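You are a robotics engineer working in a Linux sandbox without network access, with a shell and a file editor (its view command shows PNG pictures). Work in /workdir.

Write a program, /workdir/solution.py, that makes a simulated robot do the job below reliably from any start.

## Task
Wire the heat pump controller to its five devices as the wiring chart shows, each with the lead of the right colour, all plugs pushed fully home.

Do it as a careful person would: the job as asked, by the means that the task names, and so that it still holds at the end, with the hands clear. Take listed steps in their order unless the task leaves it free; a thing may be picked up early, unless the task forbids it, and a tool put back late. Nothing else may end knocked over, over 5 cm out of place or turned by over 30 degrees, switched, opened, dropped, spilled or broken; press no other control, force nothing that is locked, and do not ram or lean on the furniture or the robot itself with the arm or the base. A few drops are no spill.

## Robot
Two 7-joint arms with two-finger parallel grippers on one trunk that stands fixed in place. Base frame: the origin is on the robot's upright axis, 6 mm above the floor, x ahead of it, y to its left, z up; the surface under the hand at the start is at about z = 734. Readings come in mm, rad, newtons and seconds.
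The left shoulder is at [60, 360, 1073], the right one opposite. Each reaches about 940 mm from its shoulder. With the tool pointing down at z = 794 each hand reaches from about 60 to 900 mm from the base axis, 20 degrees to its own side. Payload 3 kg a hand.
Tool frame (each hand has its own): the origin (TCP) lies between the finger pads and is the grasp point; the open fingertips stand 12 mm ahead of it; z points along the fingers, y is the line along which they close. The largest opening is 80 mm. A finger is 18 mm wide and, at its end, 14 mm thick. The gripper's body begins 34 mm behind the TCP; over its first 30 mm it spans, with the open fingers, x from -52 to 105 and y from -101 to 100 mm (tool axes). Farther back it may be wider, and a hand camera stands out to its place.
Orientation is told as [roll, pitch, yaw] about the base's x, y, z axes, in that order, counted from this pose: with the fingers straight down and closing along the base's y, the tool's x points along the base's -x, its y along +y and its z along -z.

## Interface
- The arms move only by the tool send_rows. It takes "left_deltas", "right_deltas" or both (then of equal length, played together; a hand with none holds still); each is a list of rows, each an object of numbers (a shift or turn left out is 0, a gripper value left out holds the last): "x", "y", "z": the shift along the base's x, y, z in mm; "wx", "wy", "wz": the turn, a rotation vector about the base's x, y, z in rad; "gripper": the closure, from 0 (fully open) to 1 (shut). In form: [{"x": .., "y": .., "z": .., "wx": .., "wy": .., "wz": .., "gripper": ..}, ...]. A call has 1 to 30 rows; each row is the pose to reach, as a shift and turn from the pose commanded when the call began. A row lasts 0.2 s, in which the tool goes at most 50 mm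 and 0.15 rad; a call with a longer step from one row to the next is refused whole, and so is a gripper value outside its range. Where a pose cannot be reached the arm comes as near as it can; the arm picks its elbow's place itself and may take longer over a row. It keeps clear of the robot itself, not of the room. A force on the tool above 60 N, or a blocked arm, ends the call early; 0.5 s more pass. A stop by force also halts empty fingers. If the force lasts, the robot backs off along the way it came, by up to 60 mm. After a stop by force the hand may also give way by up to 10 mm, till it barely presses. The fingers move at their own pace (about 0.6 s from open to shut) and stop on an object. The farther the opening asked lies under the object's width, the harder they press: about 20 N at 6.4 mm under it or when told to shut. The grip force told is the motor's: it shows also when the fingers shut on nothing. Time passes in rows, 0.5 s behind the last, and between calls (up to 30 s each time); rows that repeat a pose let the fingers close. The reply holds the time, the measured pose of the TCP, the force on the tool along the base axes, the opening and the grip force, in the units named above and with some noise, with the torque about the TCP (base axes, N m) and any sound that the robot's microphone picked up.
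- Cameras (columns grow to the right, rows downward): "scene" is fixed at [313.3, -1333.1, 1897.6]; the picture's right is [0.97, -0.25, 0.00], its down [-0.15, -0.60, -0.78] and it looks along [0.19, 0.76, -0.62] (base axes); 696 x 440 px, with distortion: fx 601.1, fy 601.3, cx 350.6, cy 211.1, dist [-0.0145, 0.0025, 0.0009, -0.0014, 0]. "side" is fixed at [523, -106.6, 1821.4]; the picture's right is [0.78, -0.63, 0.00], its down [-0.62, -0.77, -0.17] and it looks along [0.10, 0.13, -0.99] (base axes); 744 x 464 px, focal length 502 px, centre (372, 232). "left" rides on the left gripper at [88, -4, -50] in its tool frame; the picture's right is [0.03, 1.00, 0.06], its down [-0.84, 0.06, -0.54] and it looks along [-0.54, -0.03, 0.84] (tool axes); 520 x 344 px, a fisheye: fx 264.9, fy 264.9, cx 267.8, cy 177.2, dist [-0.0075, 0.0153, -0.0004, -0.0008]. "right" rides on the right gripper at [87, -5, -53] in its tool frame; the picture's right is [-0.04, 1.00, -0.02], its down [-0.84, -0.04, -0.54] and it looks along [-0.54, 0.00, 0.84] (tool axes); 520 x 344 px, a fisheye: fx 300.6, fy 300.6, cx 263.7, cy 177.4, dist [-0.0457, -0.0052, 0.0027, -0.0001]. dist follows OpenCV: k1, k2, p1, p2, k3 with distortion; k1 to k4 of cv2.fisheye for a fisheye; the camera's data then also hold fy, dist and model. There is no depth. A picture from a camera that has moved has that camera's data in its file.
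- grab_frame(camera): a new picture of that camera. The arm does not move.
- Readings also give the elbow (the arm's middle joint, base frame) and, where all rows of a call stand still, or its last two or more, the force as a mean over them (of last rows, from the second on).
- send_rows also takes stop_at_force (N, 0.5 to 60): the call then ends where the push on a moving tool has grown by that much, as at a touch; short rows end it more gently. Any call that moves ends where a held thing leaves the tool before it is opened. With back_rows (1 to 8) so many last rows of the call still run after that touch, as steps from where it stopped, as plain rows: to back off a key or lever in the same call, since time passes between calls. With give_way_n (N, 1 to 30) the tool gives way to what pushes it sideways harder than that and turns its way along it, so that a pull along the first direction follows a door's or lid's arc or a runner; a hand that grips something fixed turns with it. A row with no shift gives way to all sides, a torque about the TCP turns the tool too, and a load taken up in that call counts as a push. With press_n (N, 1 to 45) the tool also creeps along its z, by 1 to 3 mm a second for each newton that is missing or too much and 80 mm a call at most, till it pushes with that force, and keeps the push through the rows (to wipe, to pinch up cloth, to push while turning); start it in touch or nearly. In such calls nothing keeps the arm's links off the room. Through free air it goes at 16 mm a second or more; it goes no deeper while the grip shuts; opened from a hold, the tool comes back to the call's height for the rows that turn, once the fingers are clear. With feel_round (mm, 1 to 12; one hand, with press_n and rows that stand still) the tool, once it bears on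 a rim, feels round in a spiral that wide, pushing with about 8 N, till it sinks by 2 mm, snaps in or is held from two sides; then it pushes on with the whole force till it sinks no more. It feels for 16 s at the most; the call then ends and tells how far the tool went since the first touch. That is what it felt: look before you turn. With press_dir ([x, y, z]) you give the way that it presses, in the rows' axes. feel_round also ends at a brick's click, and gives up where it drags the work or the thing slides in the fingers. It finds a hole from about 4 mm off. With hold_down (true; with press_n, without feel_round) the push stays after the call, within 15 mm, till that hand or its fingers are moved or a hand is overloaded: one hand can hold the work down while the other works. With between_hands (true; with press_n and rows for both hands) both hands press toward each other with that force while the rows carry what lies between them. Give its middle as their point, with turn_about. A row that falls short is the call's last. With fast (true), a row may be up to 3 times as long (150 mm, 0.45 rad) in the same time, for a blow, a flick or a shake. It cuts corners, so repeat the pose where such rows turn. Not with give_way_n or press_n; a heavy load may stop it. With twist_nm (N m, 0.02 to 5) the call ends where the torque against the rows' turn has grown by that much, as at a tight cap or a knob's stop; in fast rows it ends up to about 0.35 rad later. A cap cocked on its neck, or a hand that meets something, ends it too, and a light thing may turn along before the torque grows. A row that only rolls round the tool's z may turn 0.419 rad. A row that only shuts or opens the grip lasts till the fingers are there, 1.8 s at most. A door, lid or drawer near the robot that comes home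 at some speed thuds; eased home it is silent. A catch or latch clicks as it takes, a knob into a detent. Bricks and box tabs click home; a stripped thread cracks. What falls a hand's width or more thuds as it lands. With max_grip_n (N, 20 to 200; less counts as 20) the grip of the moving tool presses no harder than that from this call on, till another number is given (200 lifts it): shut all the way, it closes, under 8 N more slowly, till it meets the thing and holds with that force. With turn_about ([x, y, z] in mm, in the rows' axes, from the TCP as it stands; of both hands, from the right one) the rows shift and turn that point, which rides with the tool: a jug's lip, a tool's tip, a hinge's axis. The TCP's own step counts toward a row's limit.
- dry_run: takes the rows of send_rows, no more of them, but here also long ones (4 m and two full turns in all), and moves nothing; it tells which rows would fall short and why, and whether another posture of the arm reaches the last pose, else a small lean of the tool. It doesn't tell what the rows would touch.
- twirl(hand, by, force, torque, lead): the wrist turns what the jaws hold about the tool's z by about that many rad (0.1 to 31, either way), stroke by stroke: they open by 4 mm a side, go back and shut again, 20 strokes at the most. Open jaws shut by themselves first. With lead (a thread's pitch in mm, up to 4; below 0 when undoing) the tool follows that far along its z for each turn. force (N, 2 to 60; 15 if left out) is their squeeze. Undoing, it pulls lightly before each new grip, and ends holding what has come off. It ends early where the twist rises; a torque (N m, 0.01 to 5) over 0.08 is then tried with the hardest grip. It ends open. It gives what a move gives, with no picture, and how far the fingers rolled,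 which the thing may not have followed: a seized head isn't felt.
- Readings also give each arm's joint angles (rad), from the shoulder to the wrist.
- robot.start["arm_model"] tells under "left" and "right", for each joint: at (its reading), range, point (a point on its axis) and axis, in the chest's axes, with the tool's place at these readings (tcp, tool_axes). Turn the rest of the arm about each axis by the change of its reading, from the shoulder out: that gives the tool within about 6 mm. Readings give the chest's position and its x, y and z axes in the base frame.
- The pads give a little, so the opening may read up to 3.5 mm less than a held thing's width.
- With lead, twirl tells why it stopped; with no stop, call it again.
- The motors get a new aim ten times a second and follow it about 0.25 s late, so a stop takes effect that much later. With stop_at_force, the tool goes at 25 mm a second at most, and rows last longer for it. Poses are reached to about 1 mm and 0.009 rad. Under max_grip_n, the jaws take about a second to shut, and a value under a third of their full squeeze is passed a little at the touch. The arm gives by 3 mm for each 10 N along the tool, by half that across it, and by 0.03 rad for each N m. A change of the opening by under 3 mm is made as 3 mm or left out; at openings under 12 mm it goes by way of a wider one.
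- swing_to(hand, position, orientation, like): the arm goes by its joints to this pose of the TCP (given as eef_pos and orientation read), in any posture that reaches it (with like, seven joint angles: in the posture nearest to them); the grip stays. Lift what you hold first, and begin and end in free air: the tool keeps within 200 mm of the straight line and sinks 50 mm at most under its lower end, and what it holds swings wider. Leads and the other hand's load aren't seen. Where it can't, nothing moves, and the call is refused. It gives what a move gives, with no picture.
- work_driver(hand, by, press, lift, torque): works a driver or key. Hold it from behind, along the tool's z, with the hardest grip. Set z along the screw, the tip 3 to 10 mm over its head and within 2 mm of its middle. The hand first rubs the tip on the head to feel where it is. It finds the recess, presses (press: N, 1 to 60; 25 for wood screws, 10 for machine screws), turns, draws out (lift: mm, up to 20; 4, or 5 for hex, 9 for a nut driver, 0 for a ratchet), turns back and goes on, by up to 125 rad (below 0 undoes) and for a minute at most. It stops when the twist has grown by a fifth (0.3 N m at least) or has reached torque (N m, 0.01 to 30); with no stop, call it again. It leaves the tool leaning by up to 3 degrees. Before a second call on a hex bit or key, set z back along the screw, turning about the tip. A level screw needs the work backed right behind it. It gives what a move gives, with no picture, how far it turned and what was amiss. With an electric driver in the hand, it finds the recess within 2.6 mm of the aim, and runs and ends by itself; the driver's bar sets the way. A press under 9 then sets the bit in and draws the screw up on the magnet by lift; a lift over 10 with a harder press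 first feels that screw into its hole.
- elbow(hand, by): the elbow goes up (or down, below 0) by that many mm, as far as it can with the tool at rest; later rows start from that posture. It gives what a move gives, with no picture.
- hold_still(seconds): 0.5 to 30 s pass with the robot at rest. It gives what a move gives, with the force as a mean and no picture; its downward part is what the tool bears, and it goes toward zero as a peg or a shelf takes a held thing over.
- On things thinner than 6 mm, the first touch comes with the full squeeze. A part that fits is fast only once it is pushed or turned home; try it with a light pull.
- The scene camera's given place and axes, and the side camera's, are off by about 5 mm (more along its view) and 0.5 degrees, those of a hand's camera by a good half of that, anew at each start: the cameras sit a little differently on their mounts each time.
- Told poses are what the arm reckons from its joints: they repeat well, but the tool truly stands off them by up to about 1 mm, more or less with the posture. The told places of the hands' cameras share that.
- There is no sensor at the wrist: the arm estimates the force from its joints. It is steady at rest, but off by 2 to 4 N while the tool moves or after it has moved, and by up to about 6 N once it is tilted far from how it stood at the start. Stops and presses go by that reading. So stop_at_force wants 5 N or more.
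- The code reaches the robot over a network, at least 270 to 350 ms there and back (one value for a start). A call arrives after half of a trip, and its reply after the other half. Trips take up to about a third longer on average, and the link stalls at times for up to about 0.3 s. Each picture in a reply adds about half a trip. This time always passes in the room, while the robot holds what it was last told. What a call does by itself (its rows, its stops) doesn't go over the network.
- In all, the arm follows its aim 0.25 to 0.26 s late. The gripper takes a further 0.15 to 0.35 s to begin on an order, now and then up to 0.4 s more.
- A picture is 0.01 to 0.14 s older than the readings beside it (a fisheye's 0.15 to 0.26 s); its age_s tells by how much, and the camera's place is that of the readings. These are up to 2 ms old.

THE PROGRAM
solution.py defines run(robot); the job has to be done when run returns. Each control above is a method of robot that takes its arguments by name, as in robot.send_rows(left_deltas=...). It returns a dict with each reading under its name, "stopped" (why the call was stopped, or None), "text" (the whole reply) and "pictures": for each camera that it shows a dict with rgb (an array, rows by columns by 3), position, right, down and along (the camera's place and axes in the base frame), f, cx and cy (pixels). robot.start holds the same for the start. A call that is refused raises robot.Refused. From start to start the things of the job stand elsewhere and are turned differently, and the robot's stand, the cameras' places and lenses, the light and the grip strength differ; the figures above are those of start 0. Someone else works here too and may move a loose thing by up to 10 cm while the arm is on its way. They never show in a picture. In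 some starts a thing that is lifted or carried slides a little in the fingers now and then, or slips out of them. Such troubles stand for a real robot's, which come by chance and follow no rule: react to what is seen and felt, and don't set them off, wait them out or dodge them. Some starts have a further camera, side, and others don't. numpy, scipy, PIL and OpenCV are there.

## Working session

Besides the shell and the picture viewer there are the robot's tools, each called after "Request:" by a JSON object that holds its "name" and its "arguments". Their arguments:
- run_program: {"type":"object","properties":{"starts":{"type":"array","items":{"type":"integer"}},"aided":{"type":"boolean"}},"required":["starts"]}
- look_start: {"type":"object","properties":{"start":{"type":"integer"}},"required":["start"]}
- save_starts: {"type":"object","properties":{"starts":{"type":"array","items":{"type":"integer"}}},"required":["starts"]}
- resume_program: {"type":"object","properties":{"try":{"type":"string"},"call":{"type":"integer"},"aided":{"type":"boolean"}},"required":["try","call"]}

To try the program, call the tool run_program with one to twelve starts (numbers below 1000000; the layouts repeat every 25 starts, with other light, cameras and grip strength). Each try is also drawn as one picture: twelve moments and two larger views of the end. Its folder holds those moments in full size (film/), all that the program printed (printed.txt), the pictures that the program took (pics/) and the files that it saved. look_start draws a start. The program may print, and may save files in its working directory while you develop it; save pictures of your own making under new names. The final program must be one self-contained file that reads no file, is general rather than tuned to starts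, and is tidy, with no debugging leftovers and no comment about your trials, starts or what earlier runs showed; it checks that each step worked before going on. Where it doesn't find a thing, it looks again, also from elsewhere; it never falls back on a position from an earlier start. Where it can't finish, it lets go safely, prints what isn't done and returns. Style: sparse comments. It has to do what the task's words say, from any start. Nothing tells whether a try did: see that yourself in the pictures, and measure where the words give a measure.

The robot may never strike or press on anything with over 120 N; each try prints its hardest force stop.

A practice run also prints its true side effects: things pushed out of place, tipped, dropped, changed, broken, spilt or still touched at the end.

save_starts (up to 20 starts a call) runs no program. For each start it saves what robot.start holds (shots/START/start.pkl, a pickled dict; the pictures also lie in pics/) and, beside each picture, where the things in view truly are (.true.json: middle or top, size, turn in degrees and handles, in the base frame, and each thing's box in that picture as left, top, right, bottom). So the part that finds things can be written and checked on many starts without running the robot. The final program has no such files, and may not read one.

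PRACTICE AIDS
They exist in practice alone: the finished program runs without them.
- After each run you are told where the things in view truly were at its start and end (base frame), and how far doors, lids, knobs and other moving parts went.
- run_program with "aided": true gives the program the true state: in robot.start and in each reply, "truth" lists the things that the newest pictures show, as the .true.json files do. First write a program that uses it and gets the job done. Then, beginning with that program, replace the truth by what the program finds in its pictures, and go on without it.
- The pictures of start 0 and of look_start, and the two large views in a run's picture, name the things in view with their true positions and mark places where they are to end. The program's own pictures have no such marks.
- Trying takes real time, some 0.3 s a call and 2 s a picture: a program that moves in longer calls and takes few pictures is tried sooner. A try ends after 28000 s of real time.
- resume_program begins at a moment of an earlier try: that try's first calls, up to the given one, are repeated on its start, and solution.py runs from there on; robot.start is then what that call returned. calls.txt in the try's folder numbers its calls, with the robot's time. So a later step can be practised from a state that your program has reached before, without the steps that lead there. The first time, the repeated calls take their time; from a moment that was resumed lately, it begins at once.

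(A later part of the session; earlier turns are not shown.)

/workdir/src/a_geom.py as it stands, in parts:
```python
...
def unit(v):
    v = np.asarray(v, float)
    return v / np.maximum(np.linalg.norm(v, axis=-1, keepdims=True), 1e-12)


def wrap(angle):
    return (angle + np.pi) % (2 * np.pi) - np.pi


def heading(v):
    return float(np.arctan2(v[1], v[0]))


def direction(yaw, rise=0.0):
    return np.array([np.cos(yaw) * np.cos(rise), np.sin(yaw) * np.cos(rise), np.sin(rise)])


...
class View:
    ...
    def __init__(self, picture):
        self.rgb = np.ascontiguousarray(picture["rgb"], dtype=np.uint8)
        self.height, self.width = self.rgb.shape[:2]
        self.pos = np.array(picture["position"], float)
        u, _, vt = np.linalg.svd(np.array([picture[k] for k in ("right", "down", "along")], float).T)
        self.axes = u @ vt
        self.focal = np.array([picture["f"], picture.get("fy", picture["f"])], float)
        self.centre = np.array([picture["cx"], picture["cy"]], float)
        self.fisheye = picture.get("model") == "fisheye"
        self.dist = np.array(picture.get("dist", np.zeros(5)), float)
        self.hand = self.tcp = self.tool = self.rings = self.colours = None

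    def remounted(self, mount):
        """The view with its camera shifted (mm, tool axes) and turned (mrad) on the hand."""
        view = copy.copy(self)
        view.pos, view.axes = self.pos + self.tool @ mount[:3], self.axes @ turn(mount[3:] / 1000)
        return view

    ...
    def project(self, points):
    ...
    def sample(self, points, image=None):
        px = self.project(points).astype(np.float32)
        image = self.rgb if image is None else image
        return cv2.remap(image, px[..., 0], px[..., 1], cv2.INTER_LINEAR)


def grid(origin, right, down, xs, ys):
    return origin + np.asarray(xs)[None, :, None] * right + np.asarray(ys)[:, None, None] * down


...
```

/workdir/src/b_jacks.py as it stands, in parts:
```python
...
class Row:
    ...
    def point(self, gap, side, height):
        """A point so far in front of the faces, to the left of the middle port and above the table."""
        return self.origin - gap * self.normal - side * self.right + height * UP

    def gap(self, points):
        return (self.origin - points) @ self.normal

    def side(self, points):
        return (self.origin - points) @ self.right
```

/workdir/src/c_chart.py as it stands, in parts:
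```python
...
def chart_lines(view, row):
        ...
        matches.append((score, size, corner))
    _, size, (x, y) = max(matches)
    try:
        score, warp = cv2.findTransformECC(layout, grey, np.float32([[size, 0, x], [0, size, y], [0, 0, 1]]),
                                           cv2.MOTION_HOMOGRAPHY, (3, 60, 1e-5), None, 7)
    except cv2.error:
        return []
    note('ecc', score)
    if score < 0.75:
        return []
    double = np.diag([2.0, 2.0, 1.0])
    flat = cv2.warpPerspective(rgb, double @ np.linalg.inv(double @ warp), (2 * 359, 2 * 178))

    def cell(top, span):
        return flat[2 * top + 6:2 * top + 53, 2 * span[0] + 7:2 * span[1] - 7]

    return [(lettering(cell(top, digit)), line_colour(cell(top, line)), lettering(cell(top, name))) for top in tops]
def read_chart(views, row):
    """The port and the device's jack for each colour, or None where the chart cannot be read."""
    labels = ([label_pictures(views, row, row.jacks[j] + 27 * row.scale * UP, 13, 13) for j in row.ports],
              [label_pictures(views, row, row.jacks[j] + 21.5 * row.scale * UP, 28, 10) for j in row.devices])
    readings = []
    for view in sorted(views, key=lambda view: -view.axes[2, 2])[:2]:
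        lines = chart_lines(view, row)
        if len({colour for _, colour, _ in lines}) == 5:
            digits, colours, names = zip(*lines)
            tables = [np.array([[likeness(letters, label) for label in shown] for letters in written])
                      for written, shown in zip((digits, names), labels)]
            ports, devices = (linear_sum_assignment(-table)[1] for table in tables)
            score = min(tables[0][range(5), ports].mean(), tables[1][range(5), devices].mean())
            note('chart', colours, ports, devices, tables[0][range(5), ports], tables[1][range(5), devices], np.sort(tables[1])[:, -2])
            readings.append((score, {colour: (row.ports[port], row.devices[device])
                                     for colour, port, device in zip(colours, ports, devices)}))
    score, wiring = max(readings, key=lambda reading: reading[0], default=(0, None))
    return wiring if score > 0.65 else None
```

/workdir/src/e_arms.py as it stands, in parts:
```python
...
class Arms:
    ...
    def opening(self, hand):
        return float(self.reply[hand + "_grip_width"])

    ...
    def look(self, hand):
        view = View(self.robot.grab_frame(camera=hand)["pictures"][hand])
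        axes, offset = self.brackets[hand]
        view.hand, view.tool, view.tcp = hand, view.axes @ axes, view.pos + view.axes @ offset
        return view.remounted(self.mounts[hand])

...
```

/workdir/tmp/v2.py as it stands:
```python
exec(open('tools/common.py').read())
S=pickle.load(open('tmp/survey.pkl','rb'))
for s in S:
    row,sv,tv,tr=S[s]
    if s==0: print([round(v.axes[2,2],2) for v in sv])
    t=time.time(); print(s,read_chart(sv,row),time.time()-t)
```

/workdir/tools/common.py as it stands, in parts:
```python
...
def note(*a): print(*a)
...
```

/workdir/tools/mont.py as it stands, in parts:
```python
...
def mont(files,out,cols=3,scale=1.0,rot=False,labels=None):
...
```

```bash
cd /workdir && sed -i "/note('ecc'/d; s/if score < 0.75:/if score < 0.5:/" src/c_chart.py && python3 tmp/v2.py | cut -c50-220 | grep -v yellow.:
```

```text
(-0.24), np.float64(-0.64), np.float64(-0.25), np.float64(-0.63), np.float64(-0.64), np.float64(-0.64), np.float64(-0.65), np.float64(-0.64), np.float64(-0.71), np.float64
 [0 1 2 3 4] [1 3 0 4 2] [0.95 0.95 0.97 0.96 0.94] [0.77 0.77 0.85 0.71 0.68] [0.36 0.51 0.55 0.54 0.49]
 [0 1 2 3 4] [1 3 0 4 2] [0.95 0.94 0.95 0.97 0.93] [0.82 0.78 0.86 0.73 0.69] [0.4  0.54 0.58 0.56 0.5 ]
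 [0 1 2 3 4] [1 3 0 4 2] [0.94 0.94 0.95 0.96 0.92] [0.8  0.87 0.73 0.82 0.73] [0.41 0.56 0.64 0.6  0.5 ]
 [0 1 2 3 4] [1 3 0 4 2] [0.94 0.95 0.95 0.96 0.92] [0.8  0.85 0.7  0.8  0.69] [0.37 0.54 0.6  0.57 0.47]
 [0 1 2 3 4] [1 3 0 4 2] [0.96 0.97 0.97 0.97 0.96] [0.82 0.73 0.9  0.86 0.9 ] [0.27 0.5  0.54 0.53 0.45]
 [0 1 2 3 4] [1 3 0 4 2] [0.9  0.93 0.94 0.95 0.93] [0.84 0.81 0.92 0.9  0.92] [0.41 0.56 0.61 0.59 0.49]
 [0 1 2 3 4] [1 3 0 4 2] [0.96 0.96 0.97 0.96 0.95] [0.8  0.82 0.94 0.88 0.87] [0.35 0.5  0.56 0.51 0.46]
 [0 1 2 3 4] [1 3 0 4 2] [0.94 0.93 0.94 0.96 0.94] [0.8  0.85 0.92 0.9  0.88] [0.38 0.55 0.57 0.53 0.49]
 [0 1 2 3 4] [1 3 0 4 2] [0.94 0.93 0.94 0.96 0.94] [0.83 0.81 0.82 0.83 0.92] [0.38 0.52 0.62 0.56 0.5 ]
 [0 1 2 3 4] [1 3 0 4 2] [0.94 0.95 0.96 0.97 0.95] [0.79 0.82 0.82 0.84 0.94] [0.31 0.53 0.6  0.56 0.5 ]
 [0 1 2 3 4] [1 3 0 4 2] [0.89 0.86 0.88 0.93 0.87] [0.8  0.82 0.75 0.78 0.75] [0.44 0.54 0.67 0.6  0.5 ]
 [0 1 2 3 4] [1 3 0 4 2] [0.94 0.95 0.94 0.96 0.91] [0.75 0.74 0.69 0.72 0.69] [0.34 0.51 0.58 0.51 0.48]
 [0 1 2 3 4] [1 3 0 4 2] [0.93 0.92 0.94 0.96 0.91] [0.81 0.86 0.85 0.91 0.89] [0.41 0.53 0.6  0.59 0.54]
 [0 1 2 3 4] [1 3 0 4 2] [0.93 0.92 0.95 0.96 0.9 ] [0.75 0.81 0.82 0.9  0.88] [0.29 0.48 0.56 0.53 0.49]
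 [0 1 2 3 4] [1 3 0 4 2] [0.95 0.94 0.95 0.96 0.92] [0.9  0.88 0.91 0.91 0.87] [0.35 0.54 0.62 0.61 0.53]
 [0 1 2 3 4] [1 3 0 4 2] [0.95 0.92 0.94 0.95 0.92] [0.89 0.86 0.91 0.91 0.85] [0.36 0.54 0.6  0.58 0.51]
 [0 1 2 3 4] [1 3 0 4 2] [0.93 0.91 0.94 0.94 0.93] [0.78 0.83 0.74 0.89 0.84] [0.38 0.5  0.6  0.54 0.5 ]
 [0 1 2 3 4] [1 3 0 4 2] [0.93 0.93 0.94 0.95 0.94] [0.81 0.86 0.74 0.89 0.87] [0.4  0.54 0.61 0.57 0.53]
 [0 1 2 3 4] [1 3 0 4 2] [0.89 0.93 0.95 0.96 0.89] [0.84 0.73 0.87 0.74 0.67] [0.4  0.53 0.59 0.58 0.52]
 [0 1 2 3 4] [1 3 0 4 2] [0.86 0.87 0.88 0.94 0.85] [0.9  0.78 0.88 0.76 0.73] [0.46 0.59 0.66 0.64 0.56]
 [0 1 2 3 4] [1 3 0 4 2] [0.93 0.91 0.95 0.96 0.91] [0.81 0.81 0.73 0.92 0.87] [0.39 0.48 0.56 0.58 0.46]
 [0 1 2 3 4] [1 3 0 4 2] [0.93 0.9  0.94 0.96 0.91] [0.83 0.85 0.76 0.92 0.89] [0.43 0.5  0.6  0.6  0.5 ]
 [0 1 2 3 4] [1 3 0 4 2] [0.96 0.96 0.97 0.97 0.94] [0.83 0.87 0.84 0.91 0.85] [0.39 0.5  0.59 0.55 0.5 ]
 [0 1 2 3 4] [1 3 0 4 2] [0.95 0.95 0.97 0.97 0.95] [0.82 0.85 0.83 0.91 0.86] [0.33 0.49 0.56 0.53 0.48]
```

```bash
cd /workdir && sed -i "s/score > 0.65 else None/score > 0.62 else None/" src/c_chart.py && cat > tmp/v1.py <<'E'
exec(open('tools/common.py').read())
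S=pickle.load(open('tmp/survey.pkl','rb'))
ims=[]
for s in (8,11):
    row,sv,tv,tr=S[s]
    ims+=[v.rgb for v in tv]
    print([(v.hand,(v.pos-row.origin).round()) for v in tv])
mont(ims,'tmp/a.png',3,1)
E
python3 tmp/v1.py
```

```text
[('left', array([-144.,  236.,  286.])), ('right', array([-153., -223.,  279.])), ('left', array([-284.,  109.,  264.])), ('right', array([-291., -360.,  256.])), ('right', array([-285.,  -90.,  257.])), ('left', array([-278.,  379.,  263.]))]
[('left', array([-152.,  227.,  282.])), ('right', array([-138., -227.,  276.])), ('left', array([-284.,   92.,  261.])), ('right', array([-267., -372.,  255.])), ('right', array([-276., -102.,  256.])), ('left', array([-294.,  363.,  261.]))]
```

View /workdir/tmp/a.png

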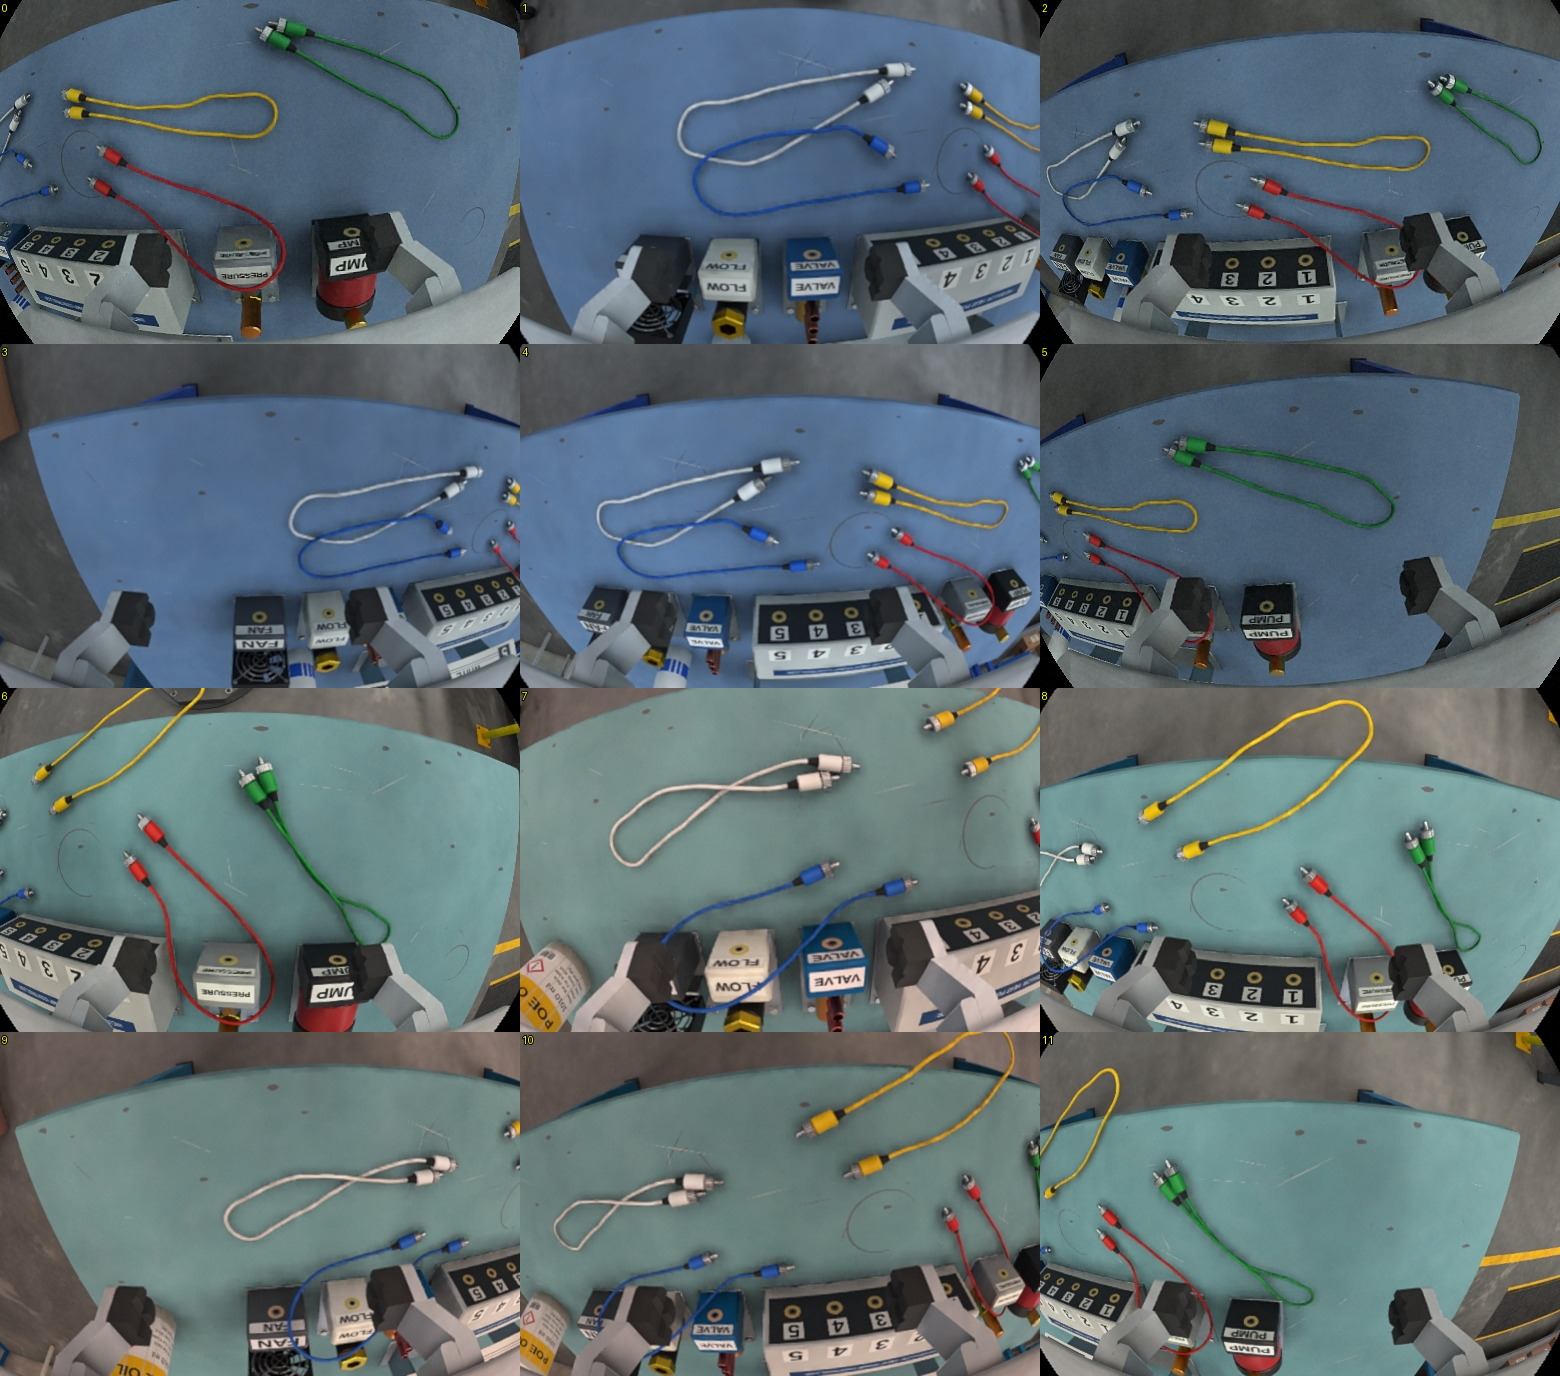

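```bash
cd /workdir
cat > tmp/v4.py <<'E'
exec(open('tools/common.py').read())
S=pickle.load(open('tmp/survey.pkl','rb'))
from PIL import Image,ImageDraw
M=Image.new('RGB',(1500,750),'white'); D=ImageDraw.Draw(M)
def ch(c):
    l=np.log(np.asarray(c,float)+8); return np.array([l[0]-l[1],l[2]-l[1]]),l
out={}
for s in S:
    row,sv,tv,tr=S[s]
    for v in tv:
        body=np.median(v.rgb[-6:,120:400].reshape(-1,3),0)
        cv=sv[2] if v.hand=='left' else sv[4]
        paper=cv.sample(grid(row.point(-150, 0, 200), row.right, -direction(row.yaw,1.14), np.arange(-100,20), np.arange(-60,60))).reshape(-1,3); paper=np.median(paper,0)
        tab=np.median(v.rgb[90:170,130:390].reshape(-1,3),0)
        items=[('gray',tab)]
        for t in tr:
            d=direction(np.radians(t['yaw']+90)); c=np.array(t['centre'])-4.5*d
            p=v.project(c+5*unit(v.pos-c))
            if 10<p[0]<510 and 10<p[1]<200 and abs(unit(v.pos-c)@d)<0.6:
                items.append((t['name'].split()[0],v.rgb[int(p[1])-1:int(p[1])+2,int(p[0])-1:int(p[0])+2].mean((0,1))))
                p=v.project(c-14*d+3*unit(v.pos-c)); items.append(('black',v.rgb[round(p[1]),round(p[0])]))
        for n,c in items:
            out.setdefault(n,[]).append(np.r_[ch(c)[0]-ch(paper)[0],ch(c)[0]-ch(body)[0],ch(c)[0]-ch(tab)[0],ch(c)[1]-ch(tab)[1]])
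for n in out:
    a=np.array(out[n]); print(n,len(a)); 
    for q in (2,50,98): print('  ',np.percentile(a,q,0))
E
python3 tmp/v4.py
```

```text
gray 72
   [-0.43  0.04 -0.33 -0.04  0.    0.    0.    0.    0.  ]
   [-0.3   0.13 -0.06  0.01  0.    0.    0.    0.    0.  ]
   [-0.19  0.25  0.    0.17  0.    0.    0.    0.    0.  ]
green 70
   [-1.23 -0.8  -1.12 -0.95 -0.89 -1.   -1.18 -0.42 -1.14]
   [-0.97 -0.59 -0.77 -0.7  -0.68 -0.72 -0.62  0.07 -0.69]
   [-0.8  -0.51 -0.51 -0.57 -0.46 -0.55 -0.34  0.31 -0.37]
black 278
   [-0.6  -0.92 -0.44 -1.05 -0.29 -1.08 -1.13 -1.36 -1.72]
   [-0.01  0.03  0.2  -0.08  0.28 -0.12 -0.73 -1.01 -1.16]
   [ 0.35  0.15  0.58  0.06  0.69  0.    0.63  0.23 -0.08]
red 31
   [ 0.91 -0.5   1.12 -0.72  1.21 -0.72  0.26 -1.13 -1.66]
   [ 1.15 -0.03  1.33 -0.12  1.44 -0.18  0.67 -0.81 -0.94]
   [ 1.43  0.33  1.68  0.16  1.7   0.13  0.9  -0.49 -0.67]
yellow 84
   [ 0.03 -2.12  0.13 -2.3   0.35 -2.32  0.55  0.03 -1.91]
   [ 0.17 -1.37  0.38 -1.48  0.47 -1.54  0.79  0.31 -1.21]
   [ 0.26 -1.03  0.52 -1.14  0.64 -1.14  1.04  0.58 -0.71]
white 66
   [-0.09  0.01  0.01 -0.2   0.19 -0.22  0.6   0.3   0.17]
   [-0.02  0.02  0.22 -0.08  0.27 -0.11  0.81  0.56  0.41]
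   [ 0.    0.04  0.29  0.    0.34 -0.02  1.05  0.76  0.68]
blue 27
   [-0.76  0.6  -0.56  0.42 -0.51  0.41 -0.87 -0.51 -0.  ]
   [-0.59  0.66 -0.38  0.55 -0.31  0.53 -0.64 -0.31  0.18]
   [-0.46  0.74 -0.23  0.62 -0.18  0.59 -0.34 -0.07  0.5 ]
```

```bash
cd /workdir && cat > src/d_leads.py <<'E'


# ---------------------------------------------------------------- leads

COLOURS = ("red", "green", "blue", "yellow", "white")
DARK, BARE, ANY_LEAD, SHOWN = range(5, 9)


def ramp(value, low, high):
    return np.clip((value - low) / (high - low), 0, 1)


def beside_hand(view):
    """The pixels that the gripper does not hide."""
    mask = np.zeros((view.height, view.width), np.uint8)
    mask[1:-1, 1:-1] = 1
    half = view.opening / 2
    for sign in (1, -1):
        for ys, zs in (((half - 1, half + 16), (-8, 13)), ((half - 1, half + 30), (-34, -4))):
            corners = np.array(list(itertools.product((-11, 11), sign * np.array(ys), zs))) @ view.tool.T + view.tcp
            cv2.fillConvexPoly(mask, cv2.convexHull(np.int32(view.project(corners))), 0)
    rim = view.project(np.array([[22, y, -32] for y in range(-100, 101, 20)]) @ view.tool.T + view.tcp)
    cv2.fillPoly(mask, [np.int32(np.r_[rim, rim[[-1, 0]] + [0, view.height]])], 0)
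    return mask * (cv2.erode(cv2.blur(view.rgb.max(-1), (9, 9)), np.ones((15, 15))) > 5)


def classify(view, row):
    """Gives the view layers, 0 to 1, for each colour of lead, for black and for bare table."""
    shown = beside_hand(view)
    spots = grid(row.origin, row.right, -row.normal, np.arange(-500, 500, 8), np.arange(20, 250, 8))
    on_table = view.sample(spots)[view.sample(spots, shown) > 0]
    table = np.median(on_table if len(on_table) > 40 else view.rgb[shown > 0], 0)
    r, g, b = np.log((cv2.GaussianBlur(np.float32(view.rgb), (0, 0), 0.6) + 8) / np.float32(table + 8)).transpose(2, 0, 1)
    warm, cold = r - g, b - g
    leads = [ramp(warm + 0.35 * cold, 0.42, 0.85),
             ramp(np.minimum(-warm, -cold), 0.07, 0.35),
             ramp(cold - 0.3 * warm, 0.14, 0.42),
             ramp(-cold, 0.35, 0.8) * ramp(warm, 0, 0.15) * ramp(-cold - warm, -0.1, 0.1) * ramp(r, -0.2, 0.1),
             ramp(r, 0.25, 0.55) * ramp(b, -0.12, 0.08) * ramp(warm, 0.04, 0.12) * ramp(warm, 0.65, 0.5)]
    dark = ramp(np.maximum(np.maximum(r - 0.3, g), b), -0.3, -0.75) * (1 - np.max(leads, 0))
    bare = ramp(np.hypot(warm, cold), 0.24, 0.1) * ramp(abs(g + 0.1), 0.7, 0.4)
    view.layers = np.float32(np.dstack(leads + [dark, bare, np.max(leads, 0), shown]) * shown[..., None])
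    return view
E
sed -i 's/self.hand = self.tcp = self.tool = self.rings = self.colours = None/self.hand = self.tcp = self.tool = self.opening = self.rings = self.layers = None/' src/a_geom.py
python3 - <<'E'
s=open('/workdir/src/e_arms.py').read()
s=s.replace("        return view.remounted(self.mounts[hand])","        view.opening = self.opening(hand)\n        return view.remounted(self.mounts[hand])")
open('/workdir/src/e_arms.py','w').write(s)
E
cat >> tools/common.py <<'E'
PAL=np.array([(255,0,0),(0,200,0),(0,60,255),(255,220,0),(255,255,255),(255,0,255),(50,50,50)],float)
def layer_img(v):
    im=np.clip(v.layers[...,:7]@PAL,0,255); im[v.layers[...,SHOWN]==0]=(90,60,30); return np.uint8(im)
E
cat > tmp/v5.py <<'E'
exec(open('tools/common.py').read())
S=pickle.load(open('tmp/survey.pkl','rb'))
ims=[]
for s,ks in ((8,(0,1,2)),(11,(1,2,4)),(10,(0,1,3)),(24,(0,1,5))):
    row,sv,tv,tr=S[s]
    for k in ks:
        v=tv[k]; v.opening=80; t=time.time(); classify(v,row); ims.append(layer_img(v))
print(time.time()-t)
mont(ims,'tmp/a.png',3,1)
E
python3 tmp/v5.py
```

```text
0.02317976951599121
```

View /workdir/tmp/a.png

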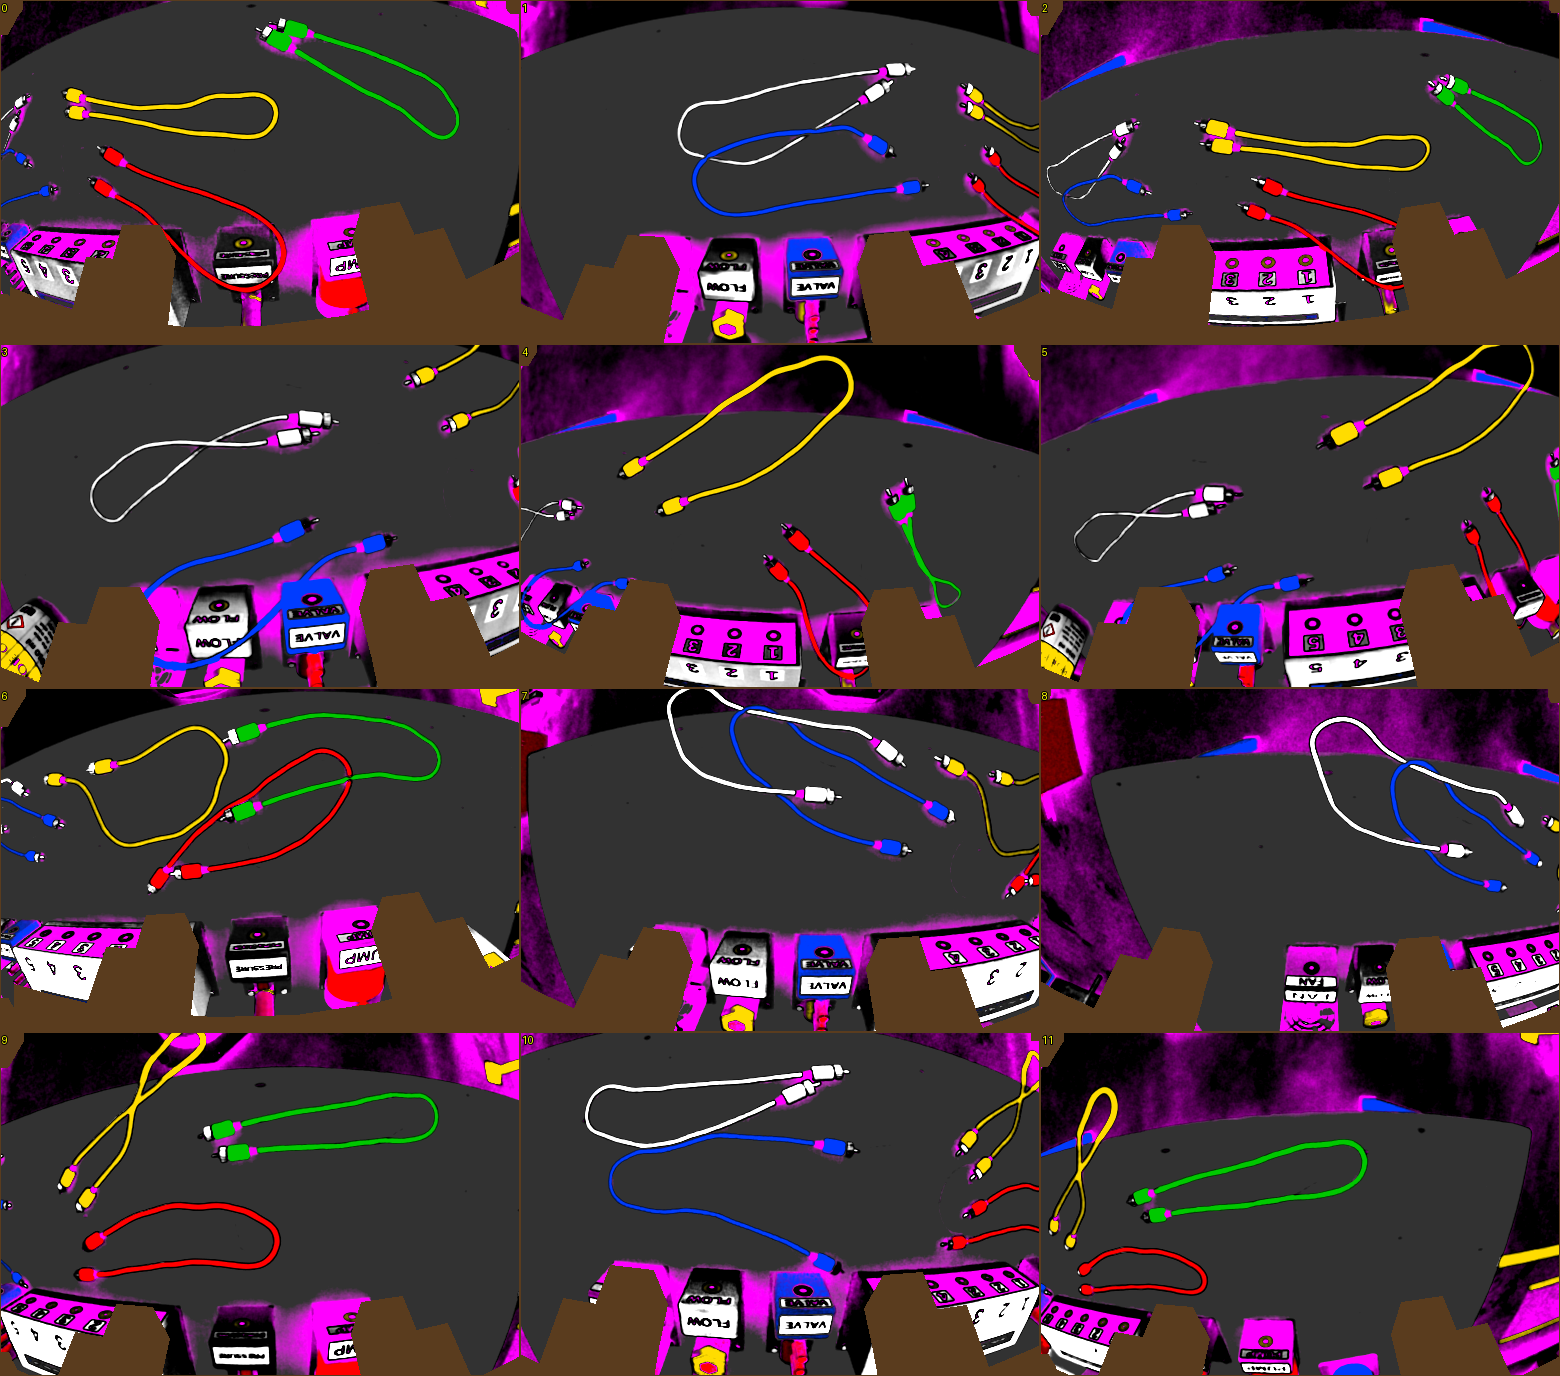

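```bash
cd /workdir && python3 - <<'E'
s=open('src/d_leads.py').read()
a=s.index("    dark = ramp(")
s=s[:a]+'''    bare = ramp(np.hypot(warm, cold), 0.2, 0.08) * ramp(g, 0.55, 0.3)
    dark = ramp(np.maximum(np.maximum(r - 0.3, g), b), -0.3, -0.75) * (1 - np.max(leads, 0)) * (1 - 0.6 * bare)
    view.layers = np.float32(np.stack(leads + [dark, bare, np.max(leads, 0), shown]) * shown)
    return view


def trace_colour(views, row, colour):
    """Points along the middle of everything thin that has this colour, and how thick it is there."""
    layer = COLOURS.index(colour)
    heights = np.arange(2.0, 135.0, 1.5)
    votes = [cv2.GaussianBlur(0.6 * view.layers[layer] + 0.4 * view.layers[ANY_LEAD] - 0.5 * view.layers[SHOWN],
                              (0, 0), 1.0) for view in views]
    cloud = [np.zeros((0, 4))]
    for view in views:
        depth = cv2.distanceTransform(np.uint8(view.layers[layer] > 0.5), cv2.DIST_L2, 5)
        smooth = cv2.GaussianBlur(depth, (0, 0), 1.0)
        crests = sum((smooth > np.roll(smooth, (j, i), (0, 1))) & (smooth >= np.roll(smooth, (-j, -i), (0, 1)))
                     for j, i in ((0, 1), (1, 0), (1, 1), (1, -1)))
        pixels = np.argwhere((crests >= 2) & (depth > 0))[:, ::-1]
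        pixels = pixels[view.rays(pixels)[:, 2] < -0.45]
        if not len(pixels):
            continue
        rays = view.rays(pixels)
        ranges = (row.table + heights - view.pos[2]) / rays[:, 2:]
        points = view.pos + ranges[..., None] * rays[:, None]
        support = sum(other.sample(points, vote) for other, vote in zip(views, votes) if other is not view)
        best = np.arange(len(rays)), np.argmax(support - 0.002 * heights, axis=1)
        radii = (depth[pixels[:, 1], pixels[:, 0]] - 0.5) * ranges[best] / view.focal[0]
        kept = (support[best] > 0.6) & (radii < 16) & (row.gap(points[best]) > 7)
        cloud.append(np.c_[points[best], radii][kept])
    cloud = np.concatenate(cloud)
    if len(cloud):
        cloud = cloud[cKDTree(cloud[:, :3]).query_ball_point(cloud[:, :3], 4.0, return_length=True) >= 9]
    return cloud[:, :3], cloud[:, 3]


def thinned(points, spacing):
    """One mean point for each occupied cell."""
    _, cell = np.unique(np.floor(points / spacing), axis=0, return_inverse=True)
    return np.stack([np.bincount(cell.ravel(), column) for column in points.T], 1) / np.bincount(cell.ravel())[:, None]


class Plug:
    """A plug: the middle of its coloured body, and the way that its pin points."""

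    def __init__(self, colour, centre, axis, score=1.0):
        self.colour, self.centre, self.axis, self.score = colour, centre, axis, score

    def spine(self, start=-18.0, end=27.0):
        return self.centre + np.linspace(start, end, 10)[:, None] * self.axis

    def distance(self, points):
        offset = points - self.centre
        return np.linalg.norm(offset - np.clip(offset @ self.axis, -18, 27)[..., None] * self.axis, axis=-1)


def plug_marks():
    """Spots on and round a plug (along, across, toward the eye) and what colour, black and table count there."""
    marks = [(s, u, np.sqrt(49 - u * u), 1.0, -0.3, -0.3) for s in (-8, 0, 8.5) for u in (-5.5, 0, 5.5)]
    marks += [(s, 0, r, -1.0, 2.0, -0.5) for s, r in ((-13, 4), (-15, 3.6), (-17, 3.3))]
    marks += [(s, 0, 2, 0.7, 0, -0.3) for s in (-23, -27)]
    marks += [(s, u, np.sqrt(59 - u * u), -0.6, 0, -0.6) for s in (13.5, 18) for u in (-5.5, 0, 5.5)]
    marks += [(s, 0, 1.7, 0, 0, -0.6) for s in (23, 27)]
    marks += [(s, sign * u, 0, -0.35, -0.15, 0.15) for sign in (1, -1)
              for s, u in ((-25, 6), (-17, 7), (-6, 9.5), (6, 9.5), (16, 10.5), (26, 6))]
    return np.array(marks)


PLUG_MARKS = plug_marks()


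def plug_scores(views, row, colour, centres, axes):
    """How well the pictures show a plug in each of these places; about 1 at best."""
    spots, weights = PLUG_MARKS[:, :3, None] * row.scale, PLUG_MARKS[:, 3:].copy()
    if colour == "white":
        weights[PLUG_MARKS[:, 0] > 11, 0] *= 0.2
    total, count = 0.0, 0.25
    for view in views:
        sight = view.pos - centres
        across = np.cross(axes, unit(sight))
        clarity = (across ** 2).sum(-1) * np.minimum(300 / np.linalg.norm(sight, axis=-1), 1.5) ** 2
        across = unit(across)
        points = centres[:, None] + sum(spots[:, k] * way[:, None]
                                        for k, way in enumerate((axes, across, np.cross(across, axes))))
        seen = view.sample(points, np.dstack(view.layers[[COLOURS.index(colour), DARK, BARE, SHOWN]]))
        total = total + clarity * (seen[..., :3] * weights).sum((1, 2))
        count = count + clarity * seen[..., 3].mean(1)
    return total / count / 14


def refine_plug(views, row, plug, spread=3.0):
    """Searches round a guess for the place that fits the pictures best."""
    random = np.random.default_rng(0)
    mean = np.r_[plug.centre, heading(plug.axis), np.arcsin(plug.axis[2])]
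    scatter = np.diag([spread, spread, 3.0, 0.2, 0.15]) ** 2
    for _ in range(9):
        q = random.multivariate_normal(mean, scatter, 160, method="cholesky")
        q[:, 2] = np.maximum(q[:, 2], row.table + 5.5 + 12 * abs(np.sin(q[:, 4])))
        scores = plug_scores(views, row, plug.colour, q[:, :3], direction(q[:, 3], q[:, 4]).T)
        best = q[np.argsort(0.1 * abs(q[:, 4]) - scores)[:20]]
        scatter = 0.2 * scatter + 0.8 * (best - mean).T @ (best - mean) / len(best)
        mean = best.mean(0)
    return Plug(plug.colour, mean[:3], direction(*mean[3:]), float(scores.max()))


def find_plugs(views, row, colour, thick_points, known):
    """The plugs of one lead besides the known ones."""
    if not len(thick_points) or len(known) >= 2:
        return []
    seeds = thinned(thick_points, 4.0)[:300]
    seeds = np.concatenate([seeds + shift for shift in ([0, 0, 0], [5, 0, 0], [-5, 0, 0], [0, 5, 0], [0, -5, 0])])
    ways = np.array([direction(yaw, rise) for rise, count in ((0, 24), (0.5, 12), (-0.5, 12), (-1.0, 8))
                     for yaw in np.arange(count) * 2 * np.pi / count])
    guesses = []
    for part in np.array_split(thinned(seeds, 3.5), 4):
        if len(part):
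            scores = plug_scores(views, row, colour, np.repeat(part, len(ways), 0), np.tile(ways, (len(part), 1)))
            guesses += [Plug(colour, seed, ways[line.argmax()], line.max())
                        for seed, line in zip(part, scores.reshape(len(part), -1))]

    def apart(plug, others, room):
        return all(np.linalg.norm(plug.centre - other.centre) > room for other in others)

    tried, fitted, plugs = list(known), [], list(known)
    for guess in sorted(guesses, key=lambda plug: -plug.score):
        if guess.score > 0.15 and len(fitted) < 6 and apart(guess, tried + fitted, 8):
            tried.append(guess)
            fitted.append(refine_plug(views, row, guess))
    for plug in sorted(fitted, key=lambda plug: -plug.score):
        if plug.score > 0.42 and apart(plug, plugs, 11.5):
            plugs.append(plug)
    note('  fits', colour, [round(p.score, 2) for p in fitted]) if VERBOSE else None
    return plugs[len(known):2]
'''
open('src/d_leads.py','w').write(s)
s=open('tools/common.py').read()
s=s.replace("im=np.clip(v.layers[...,:7]@PAL,0,255); im[v.layers[...,SHOWN]==0]","im=np.clip(v.layers[:7].transpose(1,2,0)@PAL,0,255); im[v.layers[SHOWN]==0]")
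s+='''
VERBOSE=False
def true_plugs(tr):
    out=[]
    for t in tr:
        if t['name'].endswith(' plug'):
            d=direction(np.radians(t['yaw']+90)); out.append(Plug(t['name'].split()[0],np.array(t['centre'])-4.5*d,d,t['tilt']))
    return out
def draw_map(row,clouds,plugs=(),k=1.0,extra=()):
    W,H=int(1000*k),int(520*k); im=np.full((H,W,3),70,np.uint8)
    P=lambda p:(int((500-row.side(p))*k),int((30+row.gap(p))*k)); Z=lambda p:(int((500-row.side(p))*k),int((510-(p[2]-row.table))*k))
    cv2.line(im,(0,int(30*k)),(W,int(30*k)),(0,0,0)); cv2.line(im,(0,int(510*k)),(W,int(510*k)),(0,0,0))
    for j in row.jacks: cv2.circle(im,P(j),5,(200,160,0),1)
    for c,pts in clouds.items():
        col=PAL[COLOURS.index(c)]
        for p in pts:
            cv2.circle(im,P(p),1,tuple(col*(0.6+0.4*min(1,(p[2]-row.table)/30))),-1); cv2.circle(im,Z(p),1,tuple(col),-1)
    for p in plugs:
        col=tuple(PAL[COLOURS.index(p.colour)])
        cv2.line(im,P(p.centre-6*p.axis),P(p.centre+12*p.axis),col,int(11*k)); cv2.line(im,P(p.centre-20*p.axis),P(p.centre+29*p.axis),(0,0,0),2)
    for p in extra: cv2.circle(im,P(p),1,(255,0,255),-1)
    return im
'''
open('tools/common.py','w').write(s)
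E
cat > tmp/v6.py <<'E'
exec(open('tools/common.py').read())
S=pickle.load(open('tmp/survey.pkl','rb'))
ims=[];E=[]
for s in S:
    row,sv,tv,tr=S[s]; T=true_plugs(tr)
    for v in tv: v.opening=80; classify(v,row)
    clouds={};plugs=[];t1=t2=0
    for c in COLOURS:
        t=time.time(); pts,rad=trace_colour(tv,row,c); clouds[c]=thinned(pts,3); t1+=time.time()-t
        t=time.time(); plugs+=find_plugs(tv,row,c,pts[rad>4.2],[]); t2+=time.time()-t
    e=[]
    for p in plugs:
        q=min((t for t in T if t.colour==p.colour),key=lambda t:np.linalg.norm(t.centre-p.centre)); d=p.centre-q.centre
        e.append([d@q.axis,np.cross(q.axis,d)[2],d[2],np.degrees(wrap(heading(p.axis)-heading(q.axis))),abs(np.degrees(p.axis[2]))-abs(90-q.score),p.score])
        if abs(np.array(e[-1][:3])).max()>3 or abs(e[-1][3])>10: print('   ',p.colour,np.array(e[-1]))
    E+=e; e=np.array(e); print(s,len(plugs),'t %.1f %.1f'%(t1,t2),abs(e).max(0)[:5],e[:,5].min().round(2))
    ims.append(draw_map(row,clouds,plugs,0.52))
    for v in tv: v.layers=None
print(np.median(E,0),np.std(E,0))
mont(ims,'tmp/a.png',3,1,labels=[str(s) for s in S])
E
python3 tmp/v6.py
```

```text
0 10 t 0.2 1.2 [1.16 1.01 0.84 2.63 3.97] 0.84
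2 10 t 0.2 1.3 [1.28 0.85 1.17 3.44 1.19] 0.94
8 10 t 0.2 1.2 [1.73 1.46 0.68 1.31 2.65] 0.8
10 10 t 0.3 1.4 [1.12 1.26 1.09 1.63 1.85] 0.94
11 10 t 0.2 1.3 [1.87 1.61 0.69 2.71 1.88] 0.93
13 10 t 0.2 1.2 [1.45 0.91 1.21 2.53 5.35] 0.87
14 10 t 0.2 1.4 [1.17 1.01 1.3  1.97 1.18] 0.85
16 10 t 0.2 1.2 [0.7  1.24 1.51 2.07 3.56] 0.89
22 9 t 0.2 1.2 [0.56 0.74 1.31 4.32 2.52] 0.87
23 10 t 0.2 1.4 [1.45 0.95 1.95 3.87 3.37] 0.88
24 10 t 0.2 1.2 [1.29 1.31 0.93 5.24 1.94] 0.87
31 10 t 0.3 1.2 [1.29 1.2  0.38 3.9  1.98] 0.94
[-0.33 -0.09 -0.18  0.14  0.67  1.02] [0.68 0.6  0.57 1.39 1.11 0.08]
```

View /workdir/tmp/a.png

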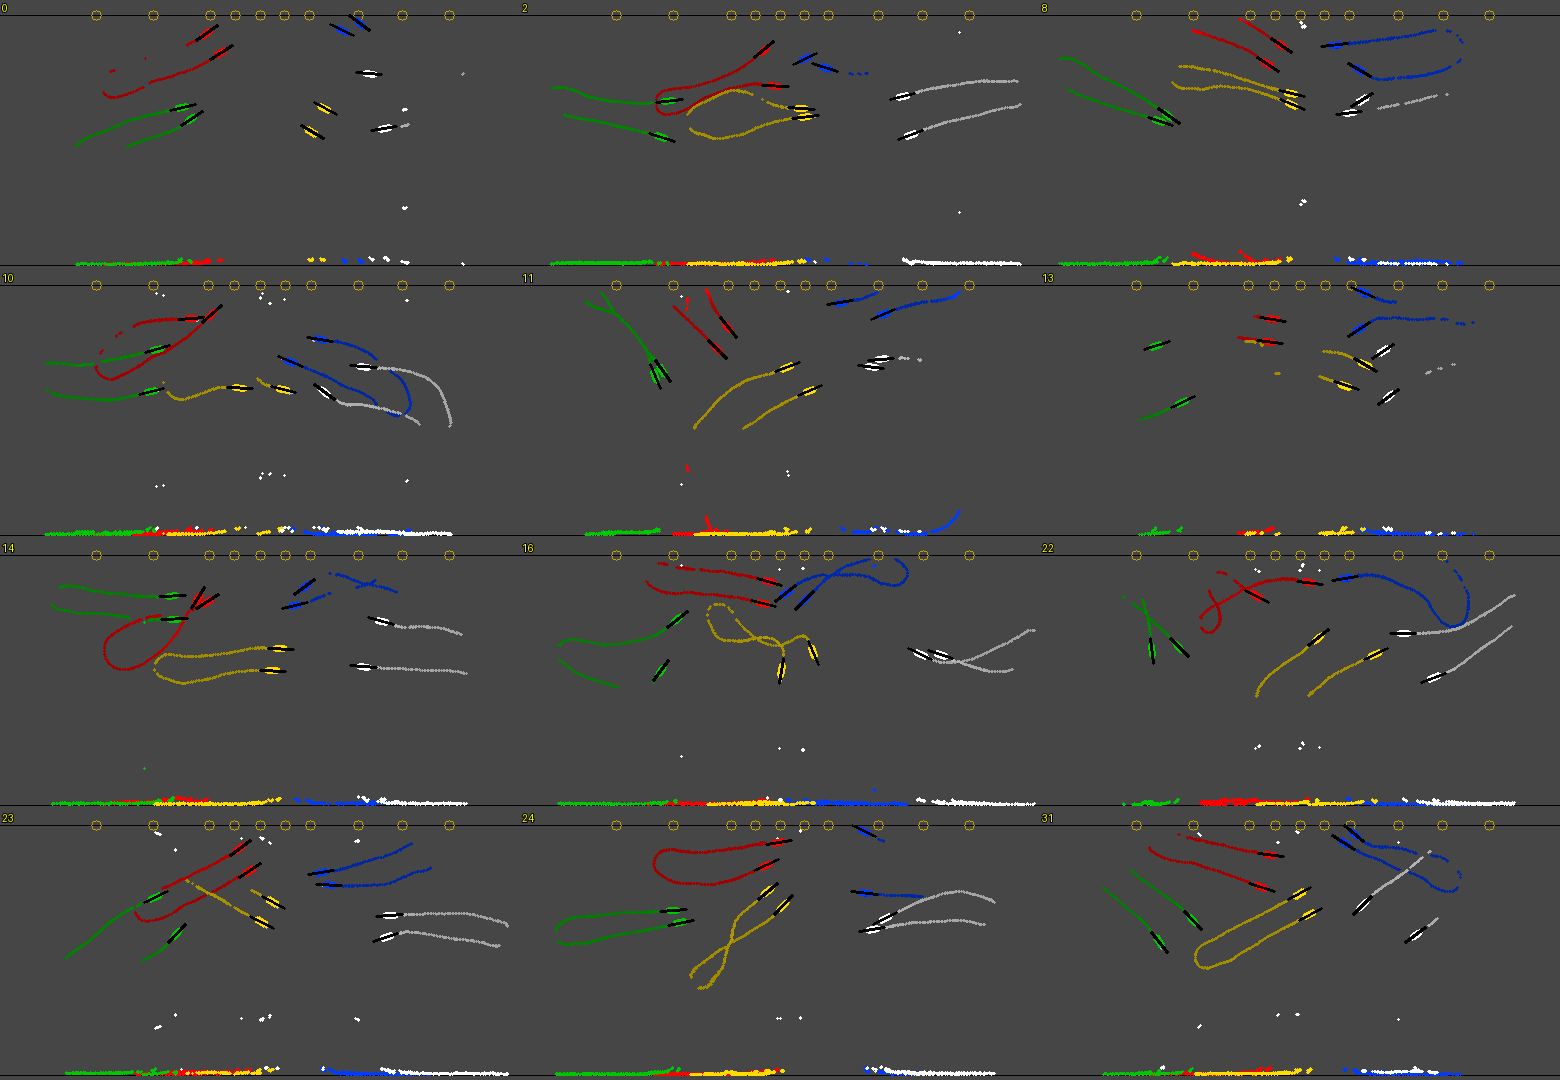

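```bash
cd /workdir && python3 - <<'E'
s=open('src/d_leads.py').read()
s=s.replace('''    votes = [cv2.GaussianBlur(0.6 * view.layers[layer] + 0.4 * view.layers[ANY_LEAD] - 0.5 * view.layers[SHOWN],
                              (0, 0), 1.0) for view in views]
''','''    votes = []
    for view in views:
        hit = cv2.dilate(0.7 * view.layers[layer] + 0.3 * view.layers[ANY_LEAD], np.ones((3, 3)))
        votes.append((cv2.GaussianBlur(hit, (0, 0), 1.6) - 0.3) * view.layers[SHOWN])
''')
s=s.replace("view.layers[layer] > 0.5), cv2.DIST_L2","view.layers[layer] > 0.4), cv2.DIST_L2")
s=s.replace("return_length=True) >= 9]","return_length=True) >= 5]")
s=s.replace("(support[best] > 0.6) & (radii < 16) & (row.gap(points[best]) > 7)","(support[best] > 0.5) & (radii < 16) & (row.clearance(points[best]) > 3) & (row.gap(points[best]) > -60)")
s=s.replace("heights = np.arange(2.0, 135.0, 1.5)","heights = np.arange(1.0, 135.0, 1.5)")
open('src/d_leads.py','w').write(s)
s=open('src/b_jacks.py').read()
s+='''
    def clearance(self, points):
        """How far the points are from the controller and the devices; below 0 inside them."""
        gap, side, height = self.gap(points), self.side(points), points[..., 2] - self.table
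        blocks = [(0.0, 132, 92, 1)] + [(self.side(self.jacks[j]), half, top, front)
                                        for j in self.devices for half, top, front in ((32, 78, 1), (36, 150, -28))]
        return np.min([np.maximum(np.maximum(gap - front, abs(side - middle) - half * self.scale),
                                  height - top * self.scale) for middle, half, top, front in blocks], 0)
'''
open('src/b_jacks.py','w').write(s)
E
python3 tmp/v6.py; cat > tmp/v1.py <<'E'
exec(open('tools/common.py').read())
S=pickle.load(open('tmp/survey.pkl','rb'))
ims=[]
for s in (22,0,31):
    row,sv,tv,tr=S[s]
    ims+=[tv[1].rgb,sv[16].rgb,sv[15].rgb]
    print([(p.colour,row.gap(p.centre).round(),row.side(p.centre).round(),p.centre[2]-row.table) for p in true_plugs(tr) if p.colour=='blue'])
mont(ims,'tmp/b.png',3,1)
E
python3 tmp/v1.py
```

```text
0 10 t 0.3 1.2 [1.17 1.02 0.88 2.56 4.01] 0.84
    white [ 153.14 -173.55  125.71 -130.47    6.26    1.24]
2 10 t 0.3 1.5 [153.14 173.55 125.71 130.47   6.26] 0.94
8 10 t 0.3 1.6 [1.69 1.47 0.71 1.31 2.63] 0.8
10 10 t 0.3 2.0 [1.1  1.29 1.04 1.54 1.79] 0.94
11 10 t 0.2 1.6 [1.88 1.62 0.7  2.81 1.78] 0.93
13 10 t 0.2 1.6 [1.44 0.88 1.45 2.46 5.43] 0.87
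14 10 t 0.3 1.5 [1.17 1.02 1.24 2.02 1.11] 0.85
16 10 t 0.3 1.5 [0.71 1.22 1.32 2.11 3.54] 0.89
22 10 t 0.3 1.7 [1.11 1.28 1.29 4.23 2.45] 0.72
23 10 t 0.3 1.5 [1.45 0.93 1.94 3.91 3.38] 0.88
24 10 t 0.3 1.5 [1.28 1.3  0.9  4.99 2.01] 0.87
31 10 t 0.3 1.6 [1.37 1.22 0.41 3.87 2.03] 0.94
[-0.35 -0.14 -0.18  0.17  0.66  1.02] [13.96 15.78 11.46 11.97  1.21  0.09]
[('blue', np.float64(43.0), np.float64(-91.0), np.float64(6.506654154059561)), ('blue', np.float64(7.0), np.float64(-187.0), np.float64(6.506654154059561))]
[('blue', np.float64(30.0), np.float64(-160.0), np.float64(7.033729630390326)), ('blue', np.float64(18.0), np.float64(-194.0), np.float64(7.033729630390326))]
[('blue', np.float64(35.0), np.float64(-88.0), np.float64(7.063869042238366)), ('blue', np.float64(18.0), np.float64(-108.0), np.float64(7.063869042238366))]
```

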